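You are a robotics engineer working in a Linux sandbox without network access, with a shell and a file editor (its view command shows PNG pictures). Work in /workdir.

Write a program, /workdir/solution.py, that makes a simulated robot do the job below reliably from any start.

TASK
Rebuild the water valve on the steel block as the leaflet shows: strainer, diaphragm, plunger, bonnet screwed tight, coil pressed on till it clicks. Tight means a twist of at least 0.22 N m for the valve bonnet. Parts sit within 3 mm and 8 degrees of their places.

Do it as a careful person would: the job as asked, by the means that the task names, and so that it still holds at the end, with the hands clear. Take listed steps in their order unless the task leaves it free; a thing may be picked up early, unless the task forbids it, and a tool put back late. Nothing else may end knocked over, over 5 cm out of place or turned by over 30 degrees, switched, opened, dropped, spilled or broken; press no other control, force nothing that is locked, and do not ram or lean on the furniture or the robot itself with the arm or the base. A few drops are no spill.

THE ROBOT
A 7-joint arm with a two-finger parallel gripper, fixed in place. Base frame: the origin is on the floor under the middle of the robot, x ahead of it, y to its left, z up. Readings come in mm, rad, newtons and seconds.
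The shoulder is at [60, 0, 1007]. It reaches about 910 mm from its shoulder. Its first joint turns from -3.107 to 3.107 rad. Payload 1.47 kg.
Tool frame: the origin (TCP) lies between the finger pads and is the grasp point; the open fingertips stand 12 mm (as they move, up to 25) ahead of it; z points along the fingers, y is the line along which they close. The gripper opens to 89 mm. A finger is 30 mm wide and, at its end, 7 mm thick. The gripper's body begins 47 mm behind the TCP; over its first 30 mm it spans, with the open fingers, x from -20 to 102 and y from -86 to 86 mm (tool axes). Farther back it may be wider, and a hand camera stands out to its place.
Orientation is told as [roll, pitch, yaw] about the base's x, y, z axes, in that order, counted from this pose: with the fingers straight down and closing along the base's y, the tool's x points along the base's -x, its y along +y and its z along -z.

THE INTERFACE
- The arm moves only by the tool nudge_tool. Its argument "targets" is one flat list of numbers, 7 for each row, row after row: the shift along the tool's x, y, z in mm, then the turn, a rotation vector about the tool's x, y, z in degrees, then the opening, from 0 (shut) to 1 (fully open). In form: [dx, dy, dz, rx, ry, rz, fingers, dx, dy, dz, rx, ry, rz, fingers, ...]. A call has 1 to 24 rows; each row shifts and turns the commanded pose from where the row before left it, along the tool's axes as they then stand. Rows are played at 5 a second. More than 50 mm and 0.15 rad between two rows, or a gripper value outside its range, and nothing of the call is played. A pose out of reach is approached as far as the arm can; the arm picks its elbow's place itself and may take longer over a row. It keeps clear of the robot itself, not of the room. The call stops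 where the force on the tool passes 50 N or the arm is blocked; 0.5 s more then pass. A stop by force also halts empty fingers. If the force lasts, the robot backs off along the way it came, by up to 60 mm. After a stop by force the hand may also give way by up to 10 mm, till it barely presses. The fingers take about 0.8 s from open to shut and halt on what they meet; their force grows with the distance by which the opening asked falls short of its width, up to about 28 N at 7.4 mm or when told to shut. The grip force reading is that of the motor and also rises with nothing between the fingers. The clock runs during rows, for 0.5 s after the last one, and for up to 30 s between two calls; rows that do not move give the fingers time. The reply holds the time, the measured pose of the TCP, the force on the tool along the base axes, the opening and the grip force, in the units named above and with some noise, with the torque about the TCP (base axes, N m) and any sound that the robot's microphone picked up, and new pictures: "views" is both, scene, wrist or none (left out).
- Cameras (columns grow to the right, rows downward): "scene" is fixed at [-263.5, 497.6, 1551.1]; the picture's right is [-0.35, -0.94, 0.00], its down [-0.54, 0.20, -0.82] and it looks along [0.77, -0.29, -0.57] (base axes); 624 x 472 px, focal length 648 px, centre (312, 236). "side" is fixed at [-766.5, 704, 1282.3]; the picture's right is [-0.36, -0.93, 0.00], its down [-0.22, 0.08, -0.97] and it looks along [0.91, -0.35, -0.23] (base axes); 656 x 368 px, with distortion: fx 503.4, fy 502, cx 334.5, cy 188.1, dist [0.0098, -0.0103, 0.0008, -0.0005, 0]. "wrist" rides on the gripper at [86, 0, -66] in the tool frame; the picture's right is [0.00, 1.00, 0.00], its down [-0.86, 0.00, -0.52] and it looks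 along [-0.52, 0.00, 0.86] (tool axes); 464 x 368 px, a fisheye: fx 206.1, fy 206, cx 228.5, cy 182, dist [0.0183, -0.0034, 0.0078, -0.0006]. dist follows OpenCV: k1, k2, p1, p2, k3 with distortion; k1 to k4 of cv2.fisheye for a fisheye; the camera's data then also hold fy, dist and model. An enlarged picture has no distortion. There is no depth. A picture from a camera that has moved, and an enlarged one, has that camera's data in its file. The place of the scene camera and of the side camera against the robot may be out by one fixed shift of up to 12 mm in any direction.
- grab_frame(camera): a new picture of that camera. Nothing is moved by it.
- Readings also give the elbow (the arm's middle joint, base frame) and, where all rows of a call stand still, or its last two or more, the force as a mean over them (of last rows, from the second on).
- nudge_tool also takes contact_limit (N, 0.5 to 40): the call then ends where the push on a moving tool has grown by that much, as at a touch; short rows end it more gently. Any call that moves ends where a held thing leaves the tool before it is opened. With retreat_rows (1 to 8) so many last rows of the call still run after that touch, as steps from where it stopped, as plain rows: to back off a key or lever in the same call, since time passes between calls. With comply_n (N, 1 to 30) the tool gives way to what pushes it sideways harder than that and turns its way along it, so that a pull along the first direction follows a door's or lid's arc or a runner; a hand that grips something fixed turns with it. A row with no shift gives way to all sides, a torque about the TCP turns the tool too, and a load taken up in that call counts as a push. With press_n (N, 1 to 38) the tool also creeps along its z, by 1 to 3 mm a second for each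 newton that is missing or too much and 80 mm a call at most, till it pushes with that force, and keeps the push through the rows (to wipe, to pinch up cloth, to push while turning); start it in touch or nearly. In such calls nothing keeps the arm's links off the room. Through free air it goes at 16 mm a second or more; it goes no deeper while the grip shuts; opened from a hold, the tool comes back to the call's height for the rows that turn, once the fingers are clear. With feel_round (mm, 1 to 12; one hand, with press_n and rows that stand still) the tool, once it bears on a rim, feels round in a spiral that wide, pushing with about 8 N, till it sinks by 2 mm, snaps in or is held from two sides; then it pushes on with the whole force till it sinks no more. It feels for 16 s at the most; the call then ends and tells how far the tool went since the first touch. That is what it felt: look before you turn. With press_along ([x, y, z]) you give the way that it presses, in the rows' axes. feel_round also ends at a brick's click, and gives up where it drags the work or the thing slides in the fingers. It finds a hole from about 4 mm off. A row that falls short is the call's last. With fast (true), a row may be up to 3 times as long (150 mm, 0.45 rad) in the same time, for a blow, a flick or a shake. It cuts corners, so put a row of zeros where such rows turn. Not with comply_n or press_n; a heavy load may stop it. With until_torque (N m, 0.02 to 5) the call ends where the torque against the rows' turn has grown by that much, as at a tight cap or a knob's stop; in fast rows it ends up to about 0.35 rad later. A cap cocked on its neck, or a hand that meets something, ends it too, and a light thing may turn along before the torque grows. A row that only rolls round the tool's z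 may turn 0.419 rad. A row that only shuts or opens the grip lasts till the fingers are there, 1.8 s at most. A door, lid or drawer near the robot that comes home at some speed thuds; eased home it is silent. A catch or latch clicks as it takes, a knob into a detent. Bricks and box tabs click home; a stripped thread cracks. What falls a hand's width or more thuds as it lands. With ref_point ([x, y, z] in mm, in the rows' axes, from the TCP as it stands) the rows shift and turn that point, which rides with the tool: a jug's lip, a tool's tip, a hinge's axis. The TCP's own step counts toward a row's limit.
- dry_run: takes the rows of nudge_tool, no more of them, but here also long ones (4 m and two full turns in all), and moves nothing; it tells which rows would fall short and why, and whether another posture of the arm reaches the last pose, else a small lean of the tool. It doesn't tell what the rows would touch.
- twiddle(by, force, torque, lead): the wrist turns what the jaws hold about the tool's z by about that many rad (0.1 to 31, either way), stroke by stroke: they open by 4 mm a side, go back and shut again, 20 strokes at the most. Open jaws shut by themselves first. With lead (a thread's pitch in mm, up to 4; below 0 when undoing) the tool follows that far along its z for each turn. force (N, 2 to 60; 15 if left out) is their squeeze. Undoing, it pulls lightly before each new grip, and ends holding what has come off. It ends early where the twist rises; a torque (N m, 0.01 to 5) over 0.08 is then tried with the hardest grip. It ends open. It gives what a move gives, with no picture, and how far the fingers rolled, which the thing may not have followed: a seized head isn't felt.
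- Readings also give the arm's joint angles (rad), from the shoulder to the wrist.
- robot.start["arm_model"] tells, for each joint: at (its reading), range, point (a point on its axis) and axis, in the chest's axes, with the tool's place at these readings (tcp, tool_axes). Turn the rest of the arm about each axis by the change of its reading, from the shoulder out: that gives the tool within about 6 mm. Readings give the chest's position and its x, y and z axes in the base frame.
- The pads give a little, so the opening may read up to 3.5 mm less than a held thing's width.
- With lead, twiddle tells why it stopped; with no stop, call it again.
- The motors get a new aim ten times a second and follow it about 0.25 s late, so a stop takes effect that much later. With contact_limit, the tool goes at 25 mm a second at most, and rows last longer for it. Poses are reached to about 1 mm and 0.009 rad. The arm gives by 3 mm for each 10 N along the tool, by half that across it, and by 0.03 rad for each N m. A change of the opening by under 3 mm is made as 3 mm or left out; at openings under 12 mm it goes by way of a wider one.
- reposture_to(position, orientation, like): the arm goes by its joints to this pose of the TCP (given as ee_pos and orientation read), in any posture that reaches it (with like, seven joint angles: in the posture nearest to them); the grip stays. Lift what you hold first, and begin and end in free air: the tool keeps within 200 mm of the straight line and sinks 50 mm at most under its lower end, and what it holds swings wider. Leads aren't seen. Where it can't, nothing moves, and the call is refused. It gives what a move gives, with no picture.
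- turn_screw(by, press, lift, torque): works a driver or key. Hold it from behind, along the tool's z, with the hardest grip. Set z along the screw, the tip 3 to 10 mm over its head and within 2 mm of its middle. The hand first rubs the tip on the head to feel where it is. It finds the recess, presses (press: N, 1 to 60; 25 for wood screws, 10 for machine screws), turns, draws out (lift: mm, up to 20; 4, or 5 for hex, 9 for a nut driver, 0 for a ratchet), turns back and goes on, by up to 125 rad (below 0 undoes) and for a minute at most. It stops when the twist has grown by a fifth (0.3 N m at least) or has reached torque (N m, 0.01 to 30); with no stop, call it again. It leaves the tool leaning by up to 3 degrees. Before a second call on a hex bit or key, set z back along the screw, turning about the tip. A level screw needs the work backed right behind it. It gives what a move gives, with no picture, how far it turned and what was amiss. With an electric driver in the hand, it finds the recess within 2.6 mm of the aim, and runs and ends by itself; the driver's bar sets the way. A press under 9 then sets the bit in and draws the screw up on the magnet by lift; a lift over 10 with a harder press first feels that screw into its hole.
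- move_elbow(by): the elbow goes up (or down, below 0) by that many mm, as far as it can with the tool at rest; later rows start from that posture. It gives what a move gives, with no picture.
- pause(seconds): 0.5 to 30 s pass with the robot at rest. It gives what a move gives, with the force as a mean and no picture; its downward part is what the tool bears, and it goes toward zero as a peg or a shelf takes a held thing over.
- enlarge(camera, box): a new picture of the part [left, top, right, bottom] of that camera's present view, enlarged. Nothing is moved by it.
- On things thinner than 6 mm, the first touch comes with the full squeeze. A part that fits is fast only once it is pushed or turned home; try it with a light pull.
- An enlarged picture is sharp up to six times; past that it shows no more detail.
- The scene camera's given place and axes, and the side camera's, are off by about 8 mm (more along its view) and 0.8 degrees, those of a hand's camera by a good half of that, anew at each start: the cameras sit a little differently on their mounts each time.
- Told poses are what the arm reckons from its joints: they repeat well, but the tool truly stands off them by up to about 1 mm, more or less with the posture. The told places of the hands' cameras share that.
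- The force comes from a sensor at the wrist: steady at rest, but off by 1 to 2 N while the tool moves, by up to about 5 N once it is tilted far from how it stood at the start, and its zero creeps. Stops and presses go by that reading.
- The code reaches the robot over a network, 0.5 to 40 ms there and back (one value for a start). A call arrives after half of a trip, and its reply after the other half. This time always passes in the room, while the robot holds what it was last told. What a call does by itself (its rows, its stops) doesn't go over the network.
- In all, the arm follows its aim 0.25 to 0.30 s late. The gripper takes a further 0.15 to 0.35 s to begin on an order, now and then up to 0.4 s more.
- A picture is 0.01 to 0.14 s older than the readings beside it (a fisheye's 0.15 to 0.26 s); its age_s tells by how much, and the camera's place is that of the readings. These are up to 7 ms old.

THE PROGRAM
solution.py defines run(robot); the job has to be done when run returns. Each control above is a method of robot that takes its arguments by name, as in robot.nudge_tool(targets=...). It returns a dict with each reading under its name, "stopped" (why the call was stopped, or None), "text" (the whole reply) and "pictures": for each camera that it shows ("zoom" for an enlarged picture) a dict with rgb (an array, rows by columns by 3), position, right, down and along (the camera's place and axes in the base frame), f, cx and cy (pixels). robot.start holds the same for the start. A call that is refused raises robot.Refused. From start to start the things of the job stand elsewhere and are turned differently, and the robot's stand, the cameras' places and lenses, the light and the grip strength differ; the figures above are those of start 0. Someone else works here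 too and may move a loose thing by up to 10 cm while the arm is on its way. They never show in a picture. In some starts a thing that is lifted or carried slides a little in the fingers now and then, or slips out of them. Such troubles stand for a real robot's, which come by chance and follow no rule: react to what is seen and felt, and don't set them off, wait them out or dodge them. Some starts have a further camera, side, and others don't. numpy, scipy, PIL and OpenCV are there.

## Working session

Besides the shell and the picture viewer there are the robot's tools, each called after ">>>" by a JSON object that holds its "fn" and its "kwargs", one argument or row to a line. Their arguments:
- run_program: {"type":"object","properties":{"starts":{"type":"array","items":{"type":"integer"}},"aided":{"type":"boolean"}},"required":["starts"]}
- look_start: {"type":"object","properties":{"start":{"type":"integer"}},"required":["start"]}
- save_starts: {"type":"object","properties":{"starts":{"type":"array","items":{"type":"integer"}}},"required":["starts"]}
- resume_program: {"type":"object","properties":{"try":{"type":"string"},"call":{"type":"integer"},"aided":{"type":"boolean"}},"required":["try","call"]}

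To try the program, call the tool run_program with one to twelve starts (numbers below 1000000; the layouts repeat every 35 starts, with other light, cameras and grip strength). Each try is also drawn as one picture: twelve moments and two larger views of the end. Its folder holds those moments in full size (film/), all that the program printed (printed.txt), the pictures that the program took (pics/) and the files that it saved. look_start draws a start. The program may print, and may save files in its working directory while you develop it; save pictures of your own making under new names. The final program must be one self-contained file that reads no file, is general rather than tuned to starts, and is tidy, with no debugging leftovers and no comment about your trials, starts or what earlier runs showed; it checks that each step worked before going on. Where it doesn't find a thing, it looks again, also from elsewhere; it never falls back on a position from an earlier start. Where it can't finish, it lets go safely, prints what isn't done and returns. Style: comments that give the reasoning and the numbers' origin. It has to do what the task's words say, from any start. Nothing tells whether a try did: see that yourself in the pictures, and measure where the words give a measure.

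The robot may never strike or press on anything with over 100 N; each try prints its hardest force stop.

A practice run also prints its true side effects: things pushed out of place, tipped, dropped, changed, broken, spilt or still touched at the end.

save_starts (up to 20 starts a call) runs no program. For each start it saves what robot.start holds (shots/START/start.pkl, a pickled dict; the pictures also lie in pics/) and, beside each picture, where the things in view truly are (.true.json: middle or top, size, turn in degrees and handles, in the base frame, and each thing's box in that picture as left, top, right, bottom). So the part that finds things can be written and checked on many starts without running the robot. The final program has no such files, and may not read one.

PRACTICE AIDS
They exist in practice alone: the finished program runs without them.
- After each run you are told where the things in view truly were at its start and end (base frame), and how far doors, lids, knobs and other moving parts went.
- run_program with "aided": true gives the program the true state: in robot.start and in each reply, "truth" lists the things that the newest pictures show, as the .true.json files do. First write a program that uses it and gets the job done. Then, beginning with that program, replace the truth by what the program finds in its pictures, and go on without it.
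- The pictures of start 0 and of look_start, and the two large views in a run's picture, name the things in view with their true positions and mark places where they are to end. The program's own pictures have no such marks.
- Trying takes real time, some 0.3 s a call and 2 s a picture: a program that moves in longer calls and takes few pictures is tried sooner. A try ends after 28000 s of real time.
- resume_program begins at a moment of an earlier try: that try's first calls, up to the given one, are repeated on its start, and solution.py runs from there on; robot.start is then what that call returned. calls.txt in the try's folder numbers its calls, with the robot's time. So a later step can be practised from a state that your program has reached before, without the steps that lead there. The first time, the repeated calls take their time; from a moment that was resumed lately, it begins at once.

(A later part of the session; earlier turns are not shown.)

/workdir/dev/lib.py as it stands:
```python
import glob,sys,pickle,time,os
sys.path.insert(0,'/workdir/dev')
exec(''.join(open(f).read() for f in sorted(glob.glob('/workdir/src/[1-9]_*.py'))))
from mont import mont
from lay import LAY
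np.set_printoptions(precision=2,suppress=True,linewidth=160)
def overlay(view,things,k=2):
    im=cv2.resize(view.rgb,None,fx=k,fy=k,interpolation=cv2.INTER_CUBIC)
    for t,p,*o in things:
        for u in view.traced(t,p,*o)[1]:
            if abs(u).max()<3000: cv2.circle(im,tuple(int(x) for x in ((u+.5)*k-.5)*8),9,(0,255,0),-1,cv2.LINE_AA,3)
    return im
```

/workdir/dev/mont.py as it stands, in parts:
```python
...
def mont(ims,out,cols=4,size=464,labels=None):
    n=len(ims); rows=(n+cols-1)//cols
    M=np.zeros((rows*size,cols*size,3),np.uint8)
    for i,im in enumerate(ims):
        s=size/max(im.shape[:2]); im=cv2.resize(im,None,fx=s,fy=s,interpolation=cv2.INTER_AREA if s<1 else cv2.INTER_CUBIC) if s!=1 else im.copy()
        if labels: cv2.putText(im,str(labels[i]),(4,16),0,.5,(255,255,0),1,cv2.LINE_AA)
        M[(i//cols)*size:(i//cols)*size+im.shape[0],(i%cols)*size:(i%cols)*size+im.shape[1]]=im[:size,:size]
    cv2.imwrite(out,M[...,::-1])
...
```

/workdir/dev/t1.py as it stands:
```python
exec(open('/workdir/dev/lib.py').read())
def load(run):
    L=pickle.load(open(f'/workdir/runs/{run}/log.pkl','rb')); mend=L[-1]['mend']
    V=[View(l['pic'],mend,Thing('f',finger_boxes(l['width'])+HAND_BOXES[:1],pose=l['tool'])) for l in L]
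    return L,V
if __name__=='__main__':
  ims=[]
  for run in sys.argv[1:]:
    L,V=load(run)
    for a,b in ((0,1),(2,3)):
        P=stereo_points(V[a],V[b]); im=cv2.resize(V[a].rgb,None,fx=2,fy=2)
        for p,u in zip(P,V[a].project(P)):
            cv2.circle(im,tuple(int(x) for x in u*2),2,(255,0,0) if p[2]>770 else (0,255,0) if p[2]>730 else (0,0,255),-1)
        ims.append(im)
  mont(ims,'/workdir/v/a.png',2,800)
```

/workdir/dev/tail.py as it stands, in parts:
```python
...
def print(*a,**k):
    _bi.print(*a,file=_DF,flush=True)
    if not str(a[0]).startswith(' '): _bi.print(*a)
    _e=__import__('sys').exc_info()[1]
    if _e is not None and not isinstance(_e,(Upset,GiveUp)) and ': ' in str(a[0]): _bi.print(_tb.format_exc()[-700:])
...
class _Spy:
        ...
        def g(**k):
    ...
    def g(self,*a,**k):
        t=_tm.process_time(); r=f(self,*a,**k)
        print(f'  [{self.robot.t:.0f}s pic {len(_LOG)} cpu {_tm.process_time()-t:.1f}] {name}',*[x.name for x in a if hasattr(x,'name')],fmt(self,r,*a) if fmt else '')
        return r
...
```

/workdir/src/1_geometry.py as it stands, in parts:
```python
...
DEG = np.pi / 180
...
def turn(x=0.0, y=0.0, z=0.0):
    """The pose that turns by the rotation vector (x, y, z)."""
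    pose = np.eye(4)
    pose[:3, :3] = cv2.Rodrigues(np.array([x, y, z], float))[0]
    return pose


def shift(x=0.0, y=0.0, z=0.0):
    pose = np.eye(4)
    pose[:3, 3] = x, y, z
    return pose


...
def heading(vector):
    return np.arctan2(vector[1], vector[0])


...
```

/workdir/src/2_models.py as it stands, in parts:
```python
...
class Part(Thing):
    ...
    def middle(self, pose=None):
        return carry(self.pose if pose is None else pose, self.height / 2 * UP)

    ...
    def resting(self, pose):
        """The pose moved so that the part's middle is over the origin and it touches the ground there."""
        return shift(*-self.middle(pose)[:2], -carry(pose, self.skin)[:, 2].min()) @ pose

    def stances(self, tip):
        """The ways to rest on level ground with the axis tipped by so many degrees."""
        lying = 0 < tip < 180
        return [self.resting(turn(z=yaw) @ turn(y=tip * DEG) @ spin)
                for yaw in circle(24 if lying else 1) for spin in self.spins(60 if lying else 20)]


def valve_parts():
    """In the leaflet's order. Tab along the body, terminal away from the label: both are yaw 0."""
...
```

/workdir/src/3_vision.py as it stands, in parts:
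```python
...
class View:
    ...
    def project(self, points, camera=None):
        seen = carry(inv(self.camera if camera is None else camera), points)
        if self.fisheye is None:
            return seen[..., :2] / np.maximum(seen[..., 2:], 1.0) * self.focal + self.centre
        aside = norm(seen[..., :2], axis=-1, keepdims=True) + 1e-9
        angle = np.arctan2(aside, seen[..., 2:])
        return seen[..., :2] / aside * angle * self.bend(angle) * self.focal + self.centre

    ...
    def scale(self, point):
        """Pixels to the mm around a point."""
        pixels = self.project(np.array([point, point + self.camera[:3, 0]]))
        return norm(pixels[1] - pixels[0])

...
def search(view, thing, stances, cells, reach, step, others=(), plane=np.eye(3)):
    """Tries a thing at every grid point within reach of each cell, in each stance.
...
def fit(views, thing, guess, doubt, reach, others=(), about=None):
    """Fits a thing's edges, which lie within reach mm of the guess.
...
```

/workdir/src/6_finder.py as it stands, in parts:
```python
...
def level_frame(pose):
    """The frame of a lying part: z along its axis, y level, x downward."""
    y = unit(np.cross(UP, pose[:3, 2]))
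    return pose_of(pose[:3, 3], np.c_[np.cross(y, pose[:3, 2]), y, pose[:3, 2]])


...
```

```bash
cd /workdir/dev && grep -v "nudge_tool stopped\|move: gap" ../runs/031_start7/dbg.txt | cut -c1-170 | sed -n 8,70p; echo; grep -v "nudge_tool stopped\|move: gap" ../runs/031_start9/dbg.txt | cut -c1-170 | sed -n 14,90p; python3 - <<'P'
from t1 import *
L,V=load('031_start9')
idx=list(range(27,35))+list(range(58,64))+list(range(96,102))
idx=[i for i in idx if i<len(V)]
mont([V[i].rgb for i in idx],'/workdir/v/a.png',5,360,idx); print('ok')
P
```

```text
  [74s pic 15 cpu 9.8] find_body [718.97 234.49 750.81] y-48.3 t0.0TRUE [721.0, 229.0, 778.0] y-48.0 t0
  [98s pic 21 cpu 1.4] calibrate [719.72 228.98 749.64] y-48.3 t0.0 mend [ 1.41 -3.33 -1.57] [ 0.24  0.14 -0.01]
  [98s pic 21 cpu 0.5] map_obstacles [642.39  94.87 749.64] y171.1 t60.2 w420 clutter 0 TRUE [638.0, -6.0, 883.0] y171.0 t0
  [102s pic 23 cpu 0.3] measure coil 0.90 err [-0.57  0.55 -0.33] y106.1/106.0 t0.3/0
  [102s pic 23 cpu 0.9] hunt coil err [-0.57  0.55 -0.33] y106.1/106.0 t0.3/0
  [102s pic 24 cpu 0.1] measure diaphragm 0.96 err [-1.01  0.96 -0.37] y1.3/-32.0 t0.4/0
  [102s pic 24 cpu 0.5] hunt diaphragm err [-1.01  0.96 -0.37] y1.3/-32.0 t0.4/0
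  [102s pic 25 cpu 0.2] measure strainer 0.87 err [-1.42  0.2   0.02] y179.7/179.0 t0.7/0
  [102s pic 25 cpu 0.5] hunt strainer err [-1.42  0.2   0.02] y179.7/179.0 t0.7/0
  [102s pic 26 cpu 0.2] measure bonnet 0.81 err [-0.95  0.4  -0.36] y0.1/179.0 t0.3/0
  [102s pic 26 cpu 0.8] hunt bonnet err [-0.95  0.4  -0.36] y0.1/179.0 t0.3/0
  [102s pic 27 cpu 0.2] measure plunger 0.71 err [-93.64   4.07   0.16] y6.4/-38.0 t2.6/0
  [102s pic 27 cpu 0.7] hunt plunger err [-93.64   4.07   0.16] y6.4/-38.0 t2.6/0
  [102s pic 27 cpu 3.6] survey plunger 
  [116s pic 28 cpu 0.1] measure plunger 0.74 err [-94.76   3.11   0.05] y6.5/-38.0 t3.2/0
  [116s pic 30 cpu 0.3] measure strainer 0.73 err [-1.49 -0.02  0.05] y180.0/179.0 t0.5/0
  [116s pic 31 cpu 0.1] measure plunger 0.71 err [-94.72   3.07   0.05] y6.6/-38.0 t3.1/0
  [125s pic 32 cpu 0.1] measure plunger 0.26 err [-96.89  -1.79   0.17] y6.4/-38.0 t2.6/0
fit the strainer: the plunger is not where it was
  [130s pic 32 cpu 0.0] recover 
  [132s pic 34 cpu 0.3] measure strainer 0.81 err [-1.6   0.05  0.03] y-179.6/179.0 t1.0/0
  [132s pic 35 cpu 0.1] measure bonnet 0.66 err [-0.94  0.22 -0.34] y-0.9/179.0 t0.1/0
  [132s pic 36 cpu 0.1] measure plunger 0.83 err [-1.36  0.32 -0.38] y0.0/-38.0 t0.2/0
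  [132s pic 36 cpu 0.7] hunt plunger err [-1.36  0.32 -0.38] y0.0/-38.0 t0.2/0
  [132s pic 36 cpu 1.3] survey coil 
  [144s pic 37 cpu 0.4] measure coil 0.87 err [-0.12  0.43 -0.06] y106.0/106.0 t0.3/0
  [144s pic 39 cpu 0.3] measure strainer 0.88 err [-1.53 -0.05  0.01] y-179.9/179.0 t0.6/0
  [153s pic 40 cpu 0.4] measure coil 0.89 err [-0.08 -0.01 -0.32] y106.3/106.0 t0.2/0
    stance coil 0.90 rise -0.0 lean 0.4 err [-0.09  0.16 -0.35] y107.0/106.0 t0.3/0
  [160s pic 40 cpu 1.6] take coil w32.0 tilt 0 q7 -2.85
  [160s pic 41 cpu 0.3] see_in_hand [0.91, 0.9, 0.91] w32.0 in_hand [-0.88 -0.03 33.53] sl0.5 seat [-236.12 -273.32  -41.98] err [-0.07  0.39 -0.56] y106.5/106.0 t0.4/0 T
  [182s pic 41 cpu 1.2] put_down tilt 62
TOPPLED coil TRUE [370.0, 208.0, 777.0] y-150.0 t90 pic 42
    shots till 45
  [215s pic 47 cpu 0.1] measure plunger 0.74 err [-1.23  0.27 -0.39] y0.0/-38.0 t0.9/0
  [215s pic 48 cpu 0.5] measure coil 0.25 err [ 0.61  1.25 -5.42] y138.8/-150.0 t0.5/90
  [215s pic 49 cpu 0.4] measure coil 0.22 err [ 113.55 -149.48  -13.4 ] y-146.8/-150.0 t0.7/90
  [215s pic 50 cpu 0.6] measure coil 0.39 err [  80.18 -170.11   -4.81] y81.8/-150.0 t88.8/90
  [215s pic 51 cpu 0.7] measure coil 0.64 err [0.72 0.14 2.43] y-149.4/-150.0 t91.8/90
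  [215s pic 52 cpu 0.7] measure coil 0.41 err [ 0.41  0.49 -0.02] y30.1/-150.0 t88.2/90
  [215s pic 53 cpu 0.4] measure coil 0.27 err [-1.95 -0.69 -6.16] y-45.9/-150.0 t179.6/90
  [215s pic 54 cpu 0.4] measure coil 0.20 err [ 113.53 -151.13  -14.21] y41.5/-150.0 t178.9/90
  [215s pic 54 cpu 10.0] hunt coil err [0.72 0.14 2.43] y-149.4/-150.0 t91.8/90
  [215s pic 54 cpu 10.3] survey diaphragm 
  [229s pic 55 cpu 0.1] measure diaphragm 0.74 err [-0.88  0.39 -0.13] y1.8/-32.0 t0.2/0
  [229s pic 57 cpu 0.7] measure coil 0.58 err [ 0.64 -0.38  1.63] y-149.3/-150.0 t91.2/90
  [238s pic 58 cpu 0.1] measure diaphragm 0.72 err [-0.91  0.68 -0.29] y1.3/-32.0 t0.2/0
    stance diaphragm 0.85 rise -0.1 lean 0.0 err [-1.16  0.43 -0.43] y1.3/-32.0 t0.2/0
MOVED [242] coil [370.0, 208.0, 777.0] -> [402.0, 227.0, 773.0] t90 tcp [430.1, 182.0, 800.0]
  [243s pic 58 cpu 1.2] take diaphragm w8.8 tilt 24 q7 -0.05
  [243s pic 59 cpu 0.3] see_in_hand [0.51, 0.54, 0.52] w8.8 in_hand [11.21  0.25 41.15] sl-23.9 seat [-180.08 -252.98  -17.79] err [-0.6   0.06 -0.15] y-158.5/-31.0 t0.2/
MOVED [258] coil [402.0, 226.0, 773.0] -> [393.0, 224.0, 773.0] t90 tcp [426.5, 254.9, 800.0]
  [260s pic 59 cpu 0.9] put_down tilt 62
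TOPPLED diaphragm TRUE [430.0, 206.0, 768.0] y-50.0 t0 pic 60
    shots till 62
  [283s pic 62 cpu 0.0] recover 
Stopped: pictures taken. Not done: fit the strainer, fit the diaphragm, fit the plunger, fit the bonnet, screw the bonnet tight, fit the coil, press the coil home, check 
real 267.40454292297363 robot 283.1

  [51s pic 17 cpu 0.1] measure plunger 0.25 err [ 42.94 239.75  -8.1 ] y-0.0/-39.0 t0.4/0
  [51s pic 18 cpu 0.1] measure plunger 0.00 err [40.65 34.86 -9.23] y90.5/-39.0 t90.3/0
  [51s pic 19 cpu 0.2] measure plunger 0.27 err [ 16.82 177.58 -17.45] y153.3/-39.0 t91.4/0
  [51s pic 19 cpu 10.0] hunt plunger None TRUE [548.0, 245.0, 772.0] y-39.0 t0
  [66s pic 21 cpu 0.3] measure strainer 0.84 err [-1.22  0.84  0.31] y15.0/14.0 t0.5/0
  [66s pic 22 cpu 0.1] measure bonnet 0.70 err [-0.67  1.34 -0.08] y-0.9/-39.0 t0.2/0
  [66s pic 23 cpu 0.1] measure plunger 0.83 err [-0.27  0.85 -0.1 ] y-0.0/-39.0 t0.4/0
  [66s pic 23 cpu 0.6] hunt plunger err [-0.27  0.85 -0.1 ] y-0.0/-39.0 t0.4/0
  [66s pic 23 cpu 13.8] survey plunger 
  [73s pic 24 cpu 0.1] measure plunger 0.89 err [ 0.21  0.62 -0.  ] y0.2/-39.0 t0.2/0
  [81s pic 26 cpu 0.1] measure plunger 0.76 err [ 0.02  0.5  -0.16] y0.0/-39.0 t0.6/0
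    stance plunger 0.91 rise -0.0 lean 0.4 err [ 0.08  0.58 -0.18] y-0.0/-39.0 t0.2/0
  [87s pic 26 cpu 0.5] take plunger w10.0 tilt 0 q7 -1.47
  [87s pic 27 cpu 0.3] see_in_hand [0.62, 0.71, 0.69] w10.0 in_hand [ 4.17 -0.16 38.09] sl0.7 seat [-75.16 294.84 -31.49] err [-0.25  0.81 -0.59] y0.0/-40.0 t0.6/0 TH[ 3.
  [103s pic 27 cpu 1.0] put_down tilt 62
TOPPLED plunger TRUE [560.0, 232.0, 763.0] y161.0 t90 pic 28
    shots till 33
  [156s pic 35 cpu 0.3] measure strainer 0.86 err [-0.3   0.87  0.41] y14.4/14.0 t0.5/0
  [156s pic 36 cpu 0.1] measure bonnet 0.72 err [-0.1   1.22 -0.06] y-0.4/-39.0 t0.2/0
  [156s pic 37 cpu 0.2] measure plunger 0.29 err [-10.89  16.75   8.91] y-0.0/161.0 t0.3/90
  [156s pic 38 cpu 0.2] measure plunger 0.28 err [ -5.28 257.13   0.93] y-0.0/161.0 t0.2/90
  [156s pic 39 cpu 0.1] measure plunger 0.31 err [ 2.48 16.46  8.92] y-0.0/161.0 t0.7/90
  [156s pic 40 cpu 0.2] measure plunger 0.28 err [-168.15  -74.5    -7.84] y144.2/161.0 t88.8/90
  [156s pic 41 cpu 0.1] measure plunger 0.00 err [-189.12  -96.83   -8.38] y168.7/161.0 t91.1/90
  [156s pic 42 cpu 0.2] measure plunger 0.25 err [-6.72 13.07 -0.17] y-102.0/161.0 t90.5/90
  [156s pic 42 cpu 10.5] hunt plunger None TRUE [560.0, 232.0, 763.0] y161.0 t90
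  [171s pic 44 cpu 0.3] measure strainer 0.74 err [-1.12  0.51  0.43] y14.7/14.0 t0.6/0
  [171s pic 45 cpu 0.1] measure plunger 0.29 err [-15.13  16.53   8.92] y0.0/161.0 t0.1/90
  [171s pic 46 cpu 0.1] measure plunger 0.26 err [ 31.69 252.35   0.88] y-0.0/161.0 t0.5/90
  [171s pic 47 cpu 0.1] measure plunger 0.01 err [-85.26 132.04   8.92] y-0.0/161.0 t0.2/90
  [171s pic 48 cpu 0.2] measure plunger 0.18 err [136.61 -63.51  -7.82] y-11.2/161.0 t89.0/90
  [171s pic 49 cpu 0.2] measure plunger 0.24 err [  4.76 190.5   -8.29] y126.9/161.0 t90.7/90
  [171s pic 49 cpu 10.7] hunt plunger None TRUE [560.0, 232.0, 763.0] y161.0 t90
  [171s pic 49 cpu 22.3] survey coil 
  [188s pic 50 cpu 0.4] measure coil 0.90 err [-0.05  1.14  0.1 ] y-39.8/-39.0 t0.3/0
  [188s pic 52 cpu 0.3] measure strainer 0.90 err [-0.29  0.88  0.4 ] y-166.0/14.0 t0.2/0
  [188s pic 53 cpu 0.2] measure plunger 0.33 err [-9.35 18.35  8.94] y-0.0/161.0 t0.0/90
  [188s pic 54 cpu 0.2] measure plunger 0.19 err [-2.8   7.47 -0.01] y46.5/161.0 t89.5/90
  [188s pic 55 cpu 0.1] measure plunger 0.00 err [-162.65   -4.04   -8.1 ] y-60.0/161.0 t90.0/90
  [188s pic 55 cpu 7.2] hunt plunger None TRUE [560.0, 232.0, 763.0] y161.0 t90
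  [204s pic 56 cpu 0.4] measure coil 0.84 err [-0.35  1.   -0.38] y-39.6/-39.0 t0.4/0
    stance coil 0.91 rise 0.4 lean 0.2 err [-0.1   1.19 -0.01] y-39.7/-39.0 t0.2/0
  [210s pic 56 cpu 8.6] take coil w32.0 tilt 0 q7 -0.40
  [210s pic 57 cpu 0.3] see_in_hand [0.84, 0.84, 0.83] w32.0 in_hand [-0.2  -0.55 33.75] sl0.6 seat [-128.51  258.16  -41.35] err [-0.18  0.92 -0.68] y-40.1/-40.0 t0.5/0 
MOVED [226] coil [590.0, 284.0, 777.0] -> [584.0, 283.0, 777.0] t90 tcp [582.7, 251.6, 809.8]
  [226s pic 57 cpu 1.1] put_down tilt 62
TOPPLED coil TRUE [584.0, 283.0, 777.0] y1.0 t90 pic 58
    shots till 62
  [263s pic 64 cpu 0.3] measure strainer 0.90 err [-0.29  0.94  0.44] y14.0/14.0 t0.5/0
  [263s pic 65 cpu 0.1] measure bonnet 0.64 err [-0.07  1.4  -0.01] y1.9/-39.0 t0.1/0
  [263s pic 66 cpu 0.4] measure coil 0.29 err [ 0.21 16.11 -5.02] y-174.7/1.0 t0.9/90
  [263s pic 67 cpu 0.4] measure coil 0.20 err [-25.64 198.67 -13.09] y6.7/1.0 t0.9/90
  [263s pic 68 cpu 0.5] measure coil 0.17 err [-1.66 -0.17 -5.18] y22.6/1.0 t1.1/90
  [263s pic 69 cpu 0.7] measure coil 0.40 err [28.31 19.66  2.8 ] y-41.4/1.0 t87.1/90
  [263s pic 70 cpu 0.7] measure coil 0.67 err [-0.81  2.19  1.95] y1.1/1.0 t92.0/90
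  [263s pic 70 cpu 6.3] hunt coil err [-0.81  2.19  1.95] y1.1/1.0 t92.0/90
  [263s pic 71 cpu 0.1] measure plunger 0.25 err [-11.02  17.09   8.94] y-0.0/161.0 t0.5/90
  [263s pic 72 cpu 0.1] measure plunger 0.41 err [ 2.99 14.31  8.9 ] y-0.0/161.0 t0.7/90
  [263s pic 73 cpu 0.2] measure plunger 0.36 err [ -2.05 252.17   0.89] y0.0/161.0 t0.6/90
  [263s pic 74 cpu 0.1] measure plunger 0.27 err [  9.23 251.63  -7.81] y27.7/161.0 t88.9/90
  [263s pic 75 cpu 0.2] measure plunger 0.25 err [-5.   13.81 -0.47] y-131.0/161.0 t91.1/90
  [263s pic 75 cpu 10.4] hunt plunger None TRUE [560.0, 232.0, 763.0] y161.0 t90
  [285s pic 77 cpu 0.3] measure strainer 0.87 err [-0.51  0.21  0.39] y13.7/14.0 t0.5/0
  [285s pic 78 cpu 0.1] measure bonnet 0.67 err [-0.14  0.67 -0.09] y1.4/-39.0 t0.2/0
  [285s pic 79 cpu 0.7] measure coil 0.61 err [-1.35  0.61  1.42] y1.1/1.0 t90.4/90
  [285s pic 80 cpu 0.1] measure plunger 0.42 err [-13.76  14.73   8.94] y-0.0/161.0 t0.4/90
  [285s pic 81 cpu 0.2] measure plunger 0.33 err [-0.09  8.86  8.92] y-0.0/161.0 t1.0/90
  [285s pic 82 cpu 0.2] measure plunger 0.05 err [-80.92 124.24   8.88] y0.0/161.0 t0.7/90
  [285s pic 83 cpu 0.2] measure plunger 0.45 err [-1.26  0.7  -0.94] y42.7/161.0 t93.0/90
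  [285s pic 84 cpu 0.2] measure plunger 0.31 err [-7.43 12.47 -0.73] y-85.2/161.0 t92.4/90
  [285s pic 85 cpu 0.1] measure plunger 0.00 err [130.28 235.53  -8.1 ] y150.0/161.0 t90.0/90
  [285s pic 85 cpu 11.2] hunt plunger err [-1.26  0.7  -0.94] y42.7/161.0 t93.0/90
  [285s pic 85 cpu 29.9] survey diaphragm 
  [301s pic 86 cpu 0.1] measure diaphragm 0.82 err [0.26 0.55 0.1 ] y-2.3/-39.0 t0.5/0
  [301s pic 88 cpu 0.3] measure strainer 0.92 err [-0.25  0.76  0.51] y15.0/14.0 t0.7/0
  [301s pic 89 cpu 0.2] measure plunger 0.36 err [-0.58  1.07 -0.73] y-5.1/161.0 t91.8/90
  [301s pic 90 cpu 0.2] measure plunger 0.32 err [46.65 55.14  8.91] y0.0/161.0 t0.2/90
ok
```

View /workdir/v/a.png

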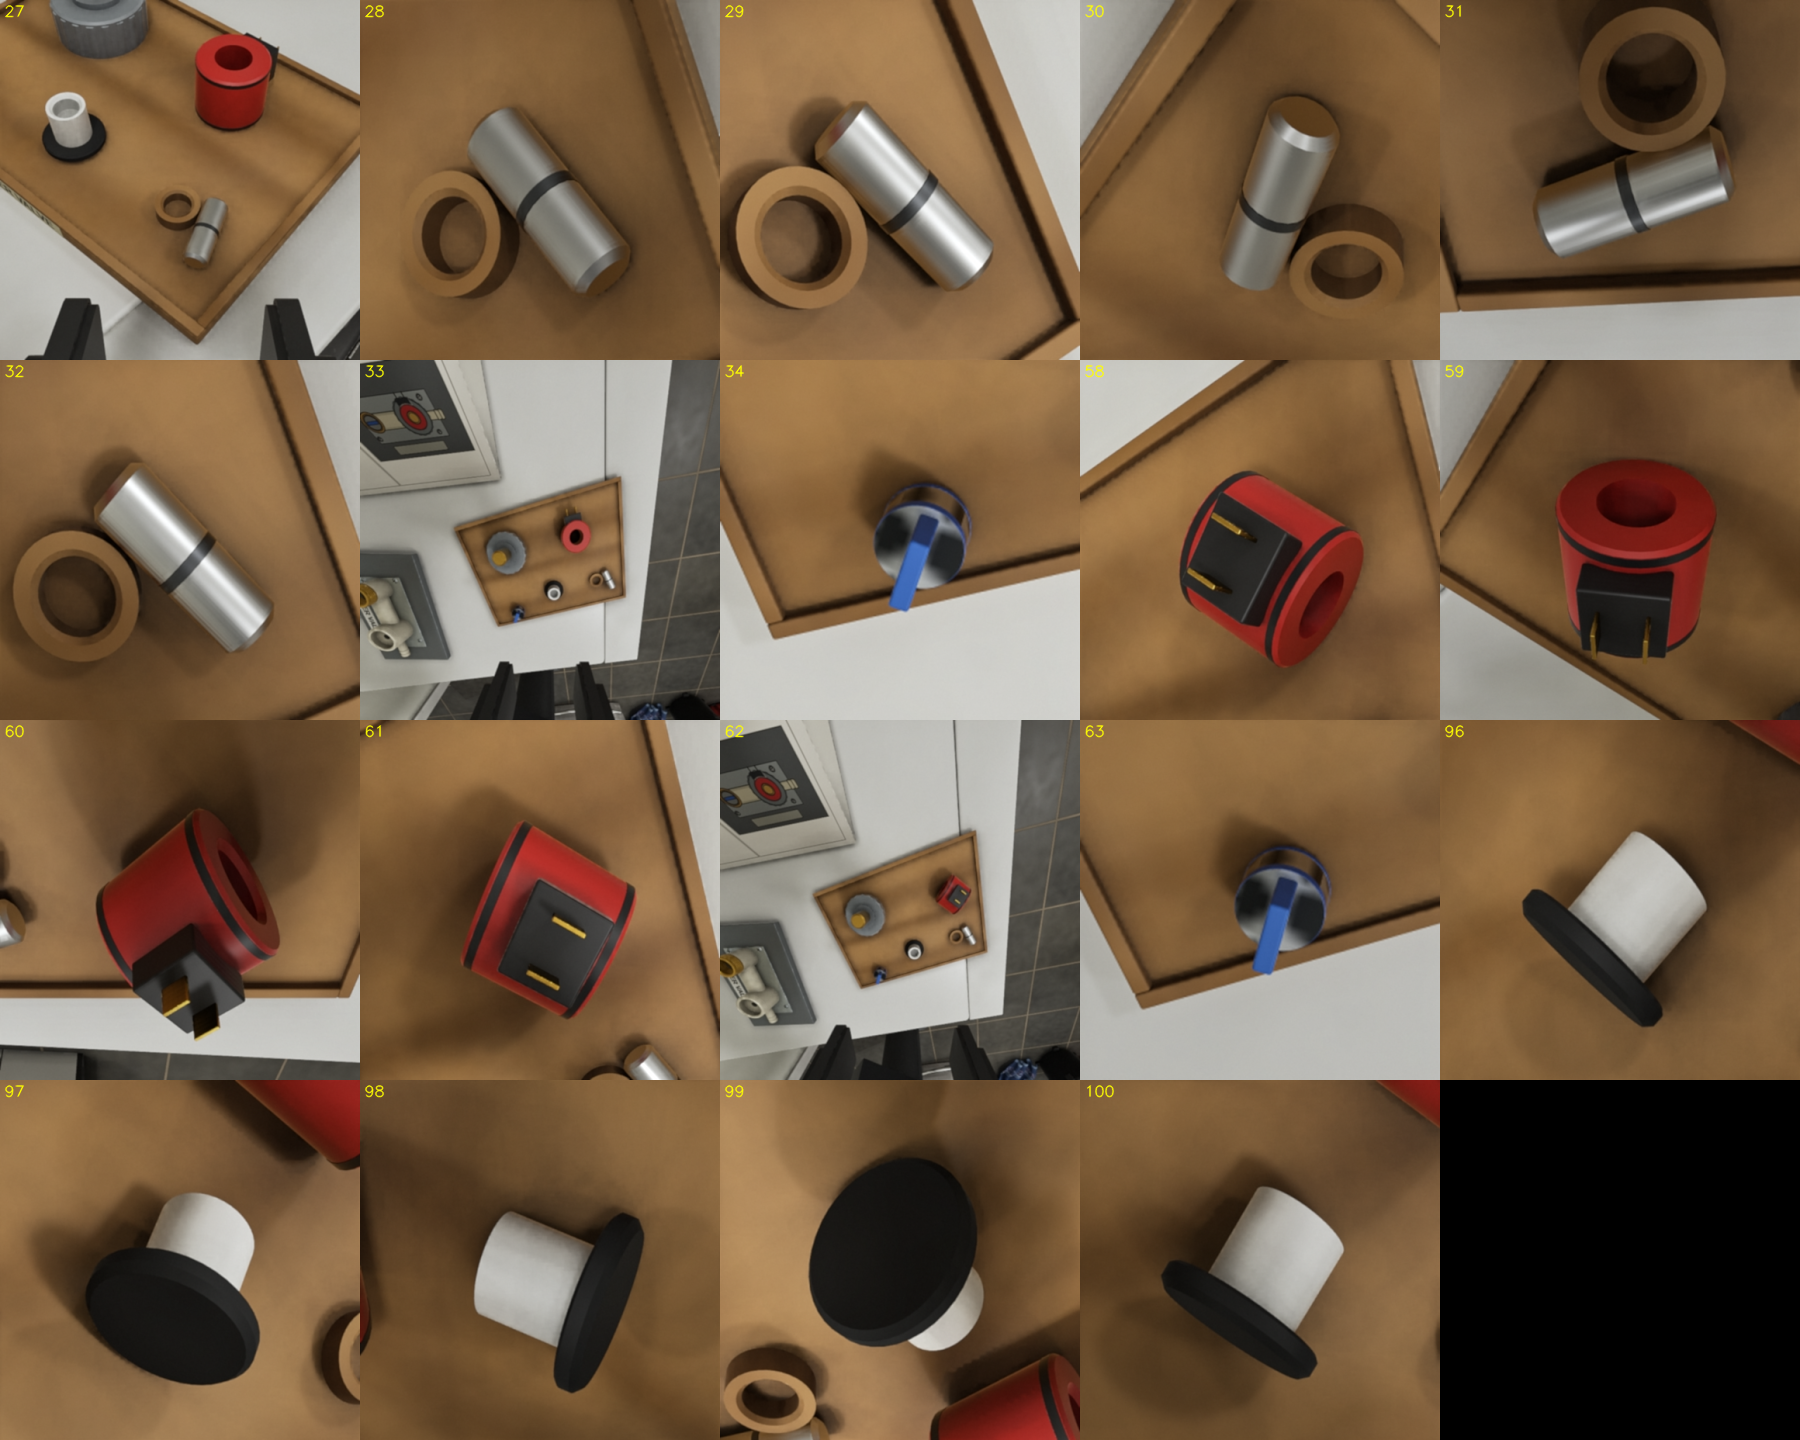

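```bash
cd /workdir/dev && cat > t33.py <<'P'
from t1 import *
L,V=load('031_start9'); P=valve_parts(); pl=P[2]; ims=[]; lab=[]
def lying(part,c,bearing,tip=90,spin=0): return shift(*c[:2],758)@part.resting(turn(z=bearing)@turn(y=tip*DEG)@turn(z=spin))
c=L[30]['truth']['plunger']['centre']
best=max((fit([V[32]],pl,lying(pl,c,b*DEG),[.5,3,3,.15,.04,.3],2.5,(),level_frame(lying(pl,c,b*DEG))) for b in range(0,360,10)),key=lambda e:e[1])
print(best[1],pl.middle(best[0]),heading(best[0][:3,2])/DEG); g=best[0]
for i in 28,29,30,31,32,82:
    p,s=fit([V[i]],pl,g,[.5,3,3,.15,.04,.3],1.5,(),level_frame(g)); ims.append(overlay(V[i],[(pl,p)])); lab.append(f'{i} {s:.2f}')
    print(i,s,pl.middle(p),heading(p[:3,2])/DEG)
for i in 33,42,62,75:
    p,s=fit([V[i]],pl,g,[.5,3,3,.15,.04,.3],2.5,(),level_frame(g)); u=V[i].project(pl.middle(g)).astype(int); im=overlay(V[i],[],6)
    ims.append(im[max(0,u[1]*6-230):u[1]*6+230,max(0,u[0]*6-230):u[0]*6+230]); lab.append(f'{i} {s:.2f}')
    r=search(V[i],pl,pl.stances(90),[np.r_[c[:2],758]+(5,-7,0)],17.5,2.5); print(i,s,V[i].scale(g[:3,3]),r[0][0],pl.middle(r[0][1]),heading(r[0][1][:3,2])/DEG,search(V[i],pl,[shift(*-g[:3,3])@g],[g[:3,3]],2.5,2.5)[0][0])
mont(ims,'/workdir/v/a.png',4,460,lab)
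P
python3 t33.py
```

```text
0.75515555274187 [559.4  232.86 762.33] -110.82395430338588
28 0.8646428080994927 [559.43 233.16 762.38] -109.07174179673646
29 0.8378437083059251 [559.43 232.68 762.37] -108.64508535906411
30 0.8748704948417291 [559.53 232.76 762.79] -109.24206129389486
31 0.6817981887700328 [559.37 232.69 762.32] -107.5461552779465
32 0.6916062288690618 [559.19 232.92 762.18] -108.91305953190691
82 0.6267690306019158 [559.43 232.39 762.05] -108.38239661094362
33 0.22979258826211754 0.9620721364321412 0.428066 [556.25 241.25 763.  ] 0.0 0.40231934
42 0.34152960680107514 0.8842737685964153 0.4212902 [548.75 241.25 763.  ] 90.0 0.36183637
62 0.23427356513855738 0.9734312238991265 0.43694314 [556.25 241.25 763.  ] 0.0 0.4128602
75 0.3666997354350773 1.1077201927383271 0.4258414 [558.75 233.75 763.  ] -120.00000000000001 0.41933897
```

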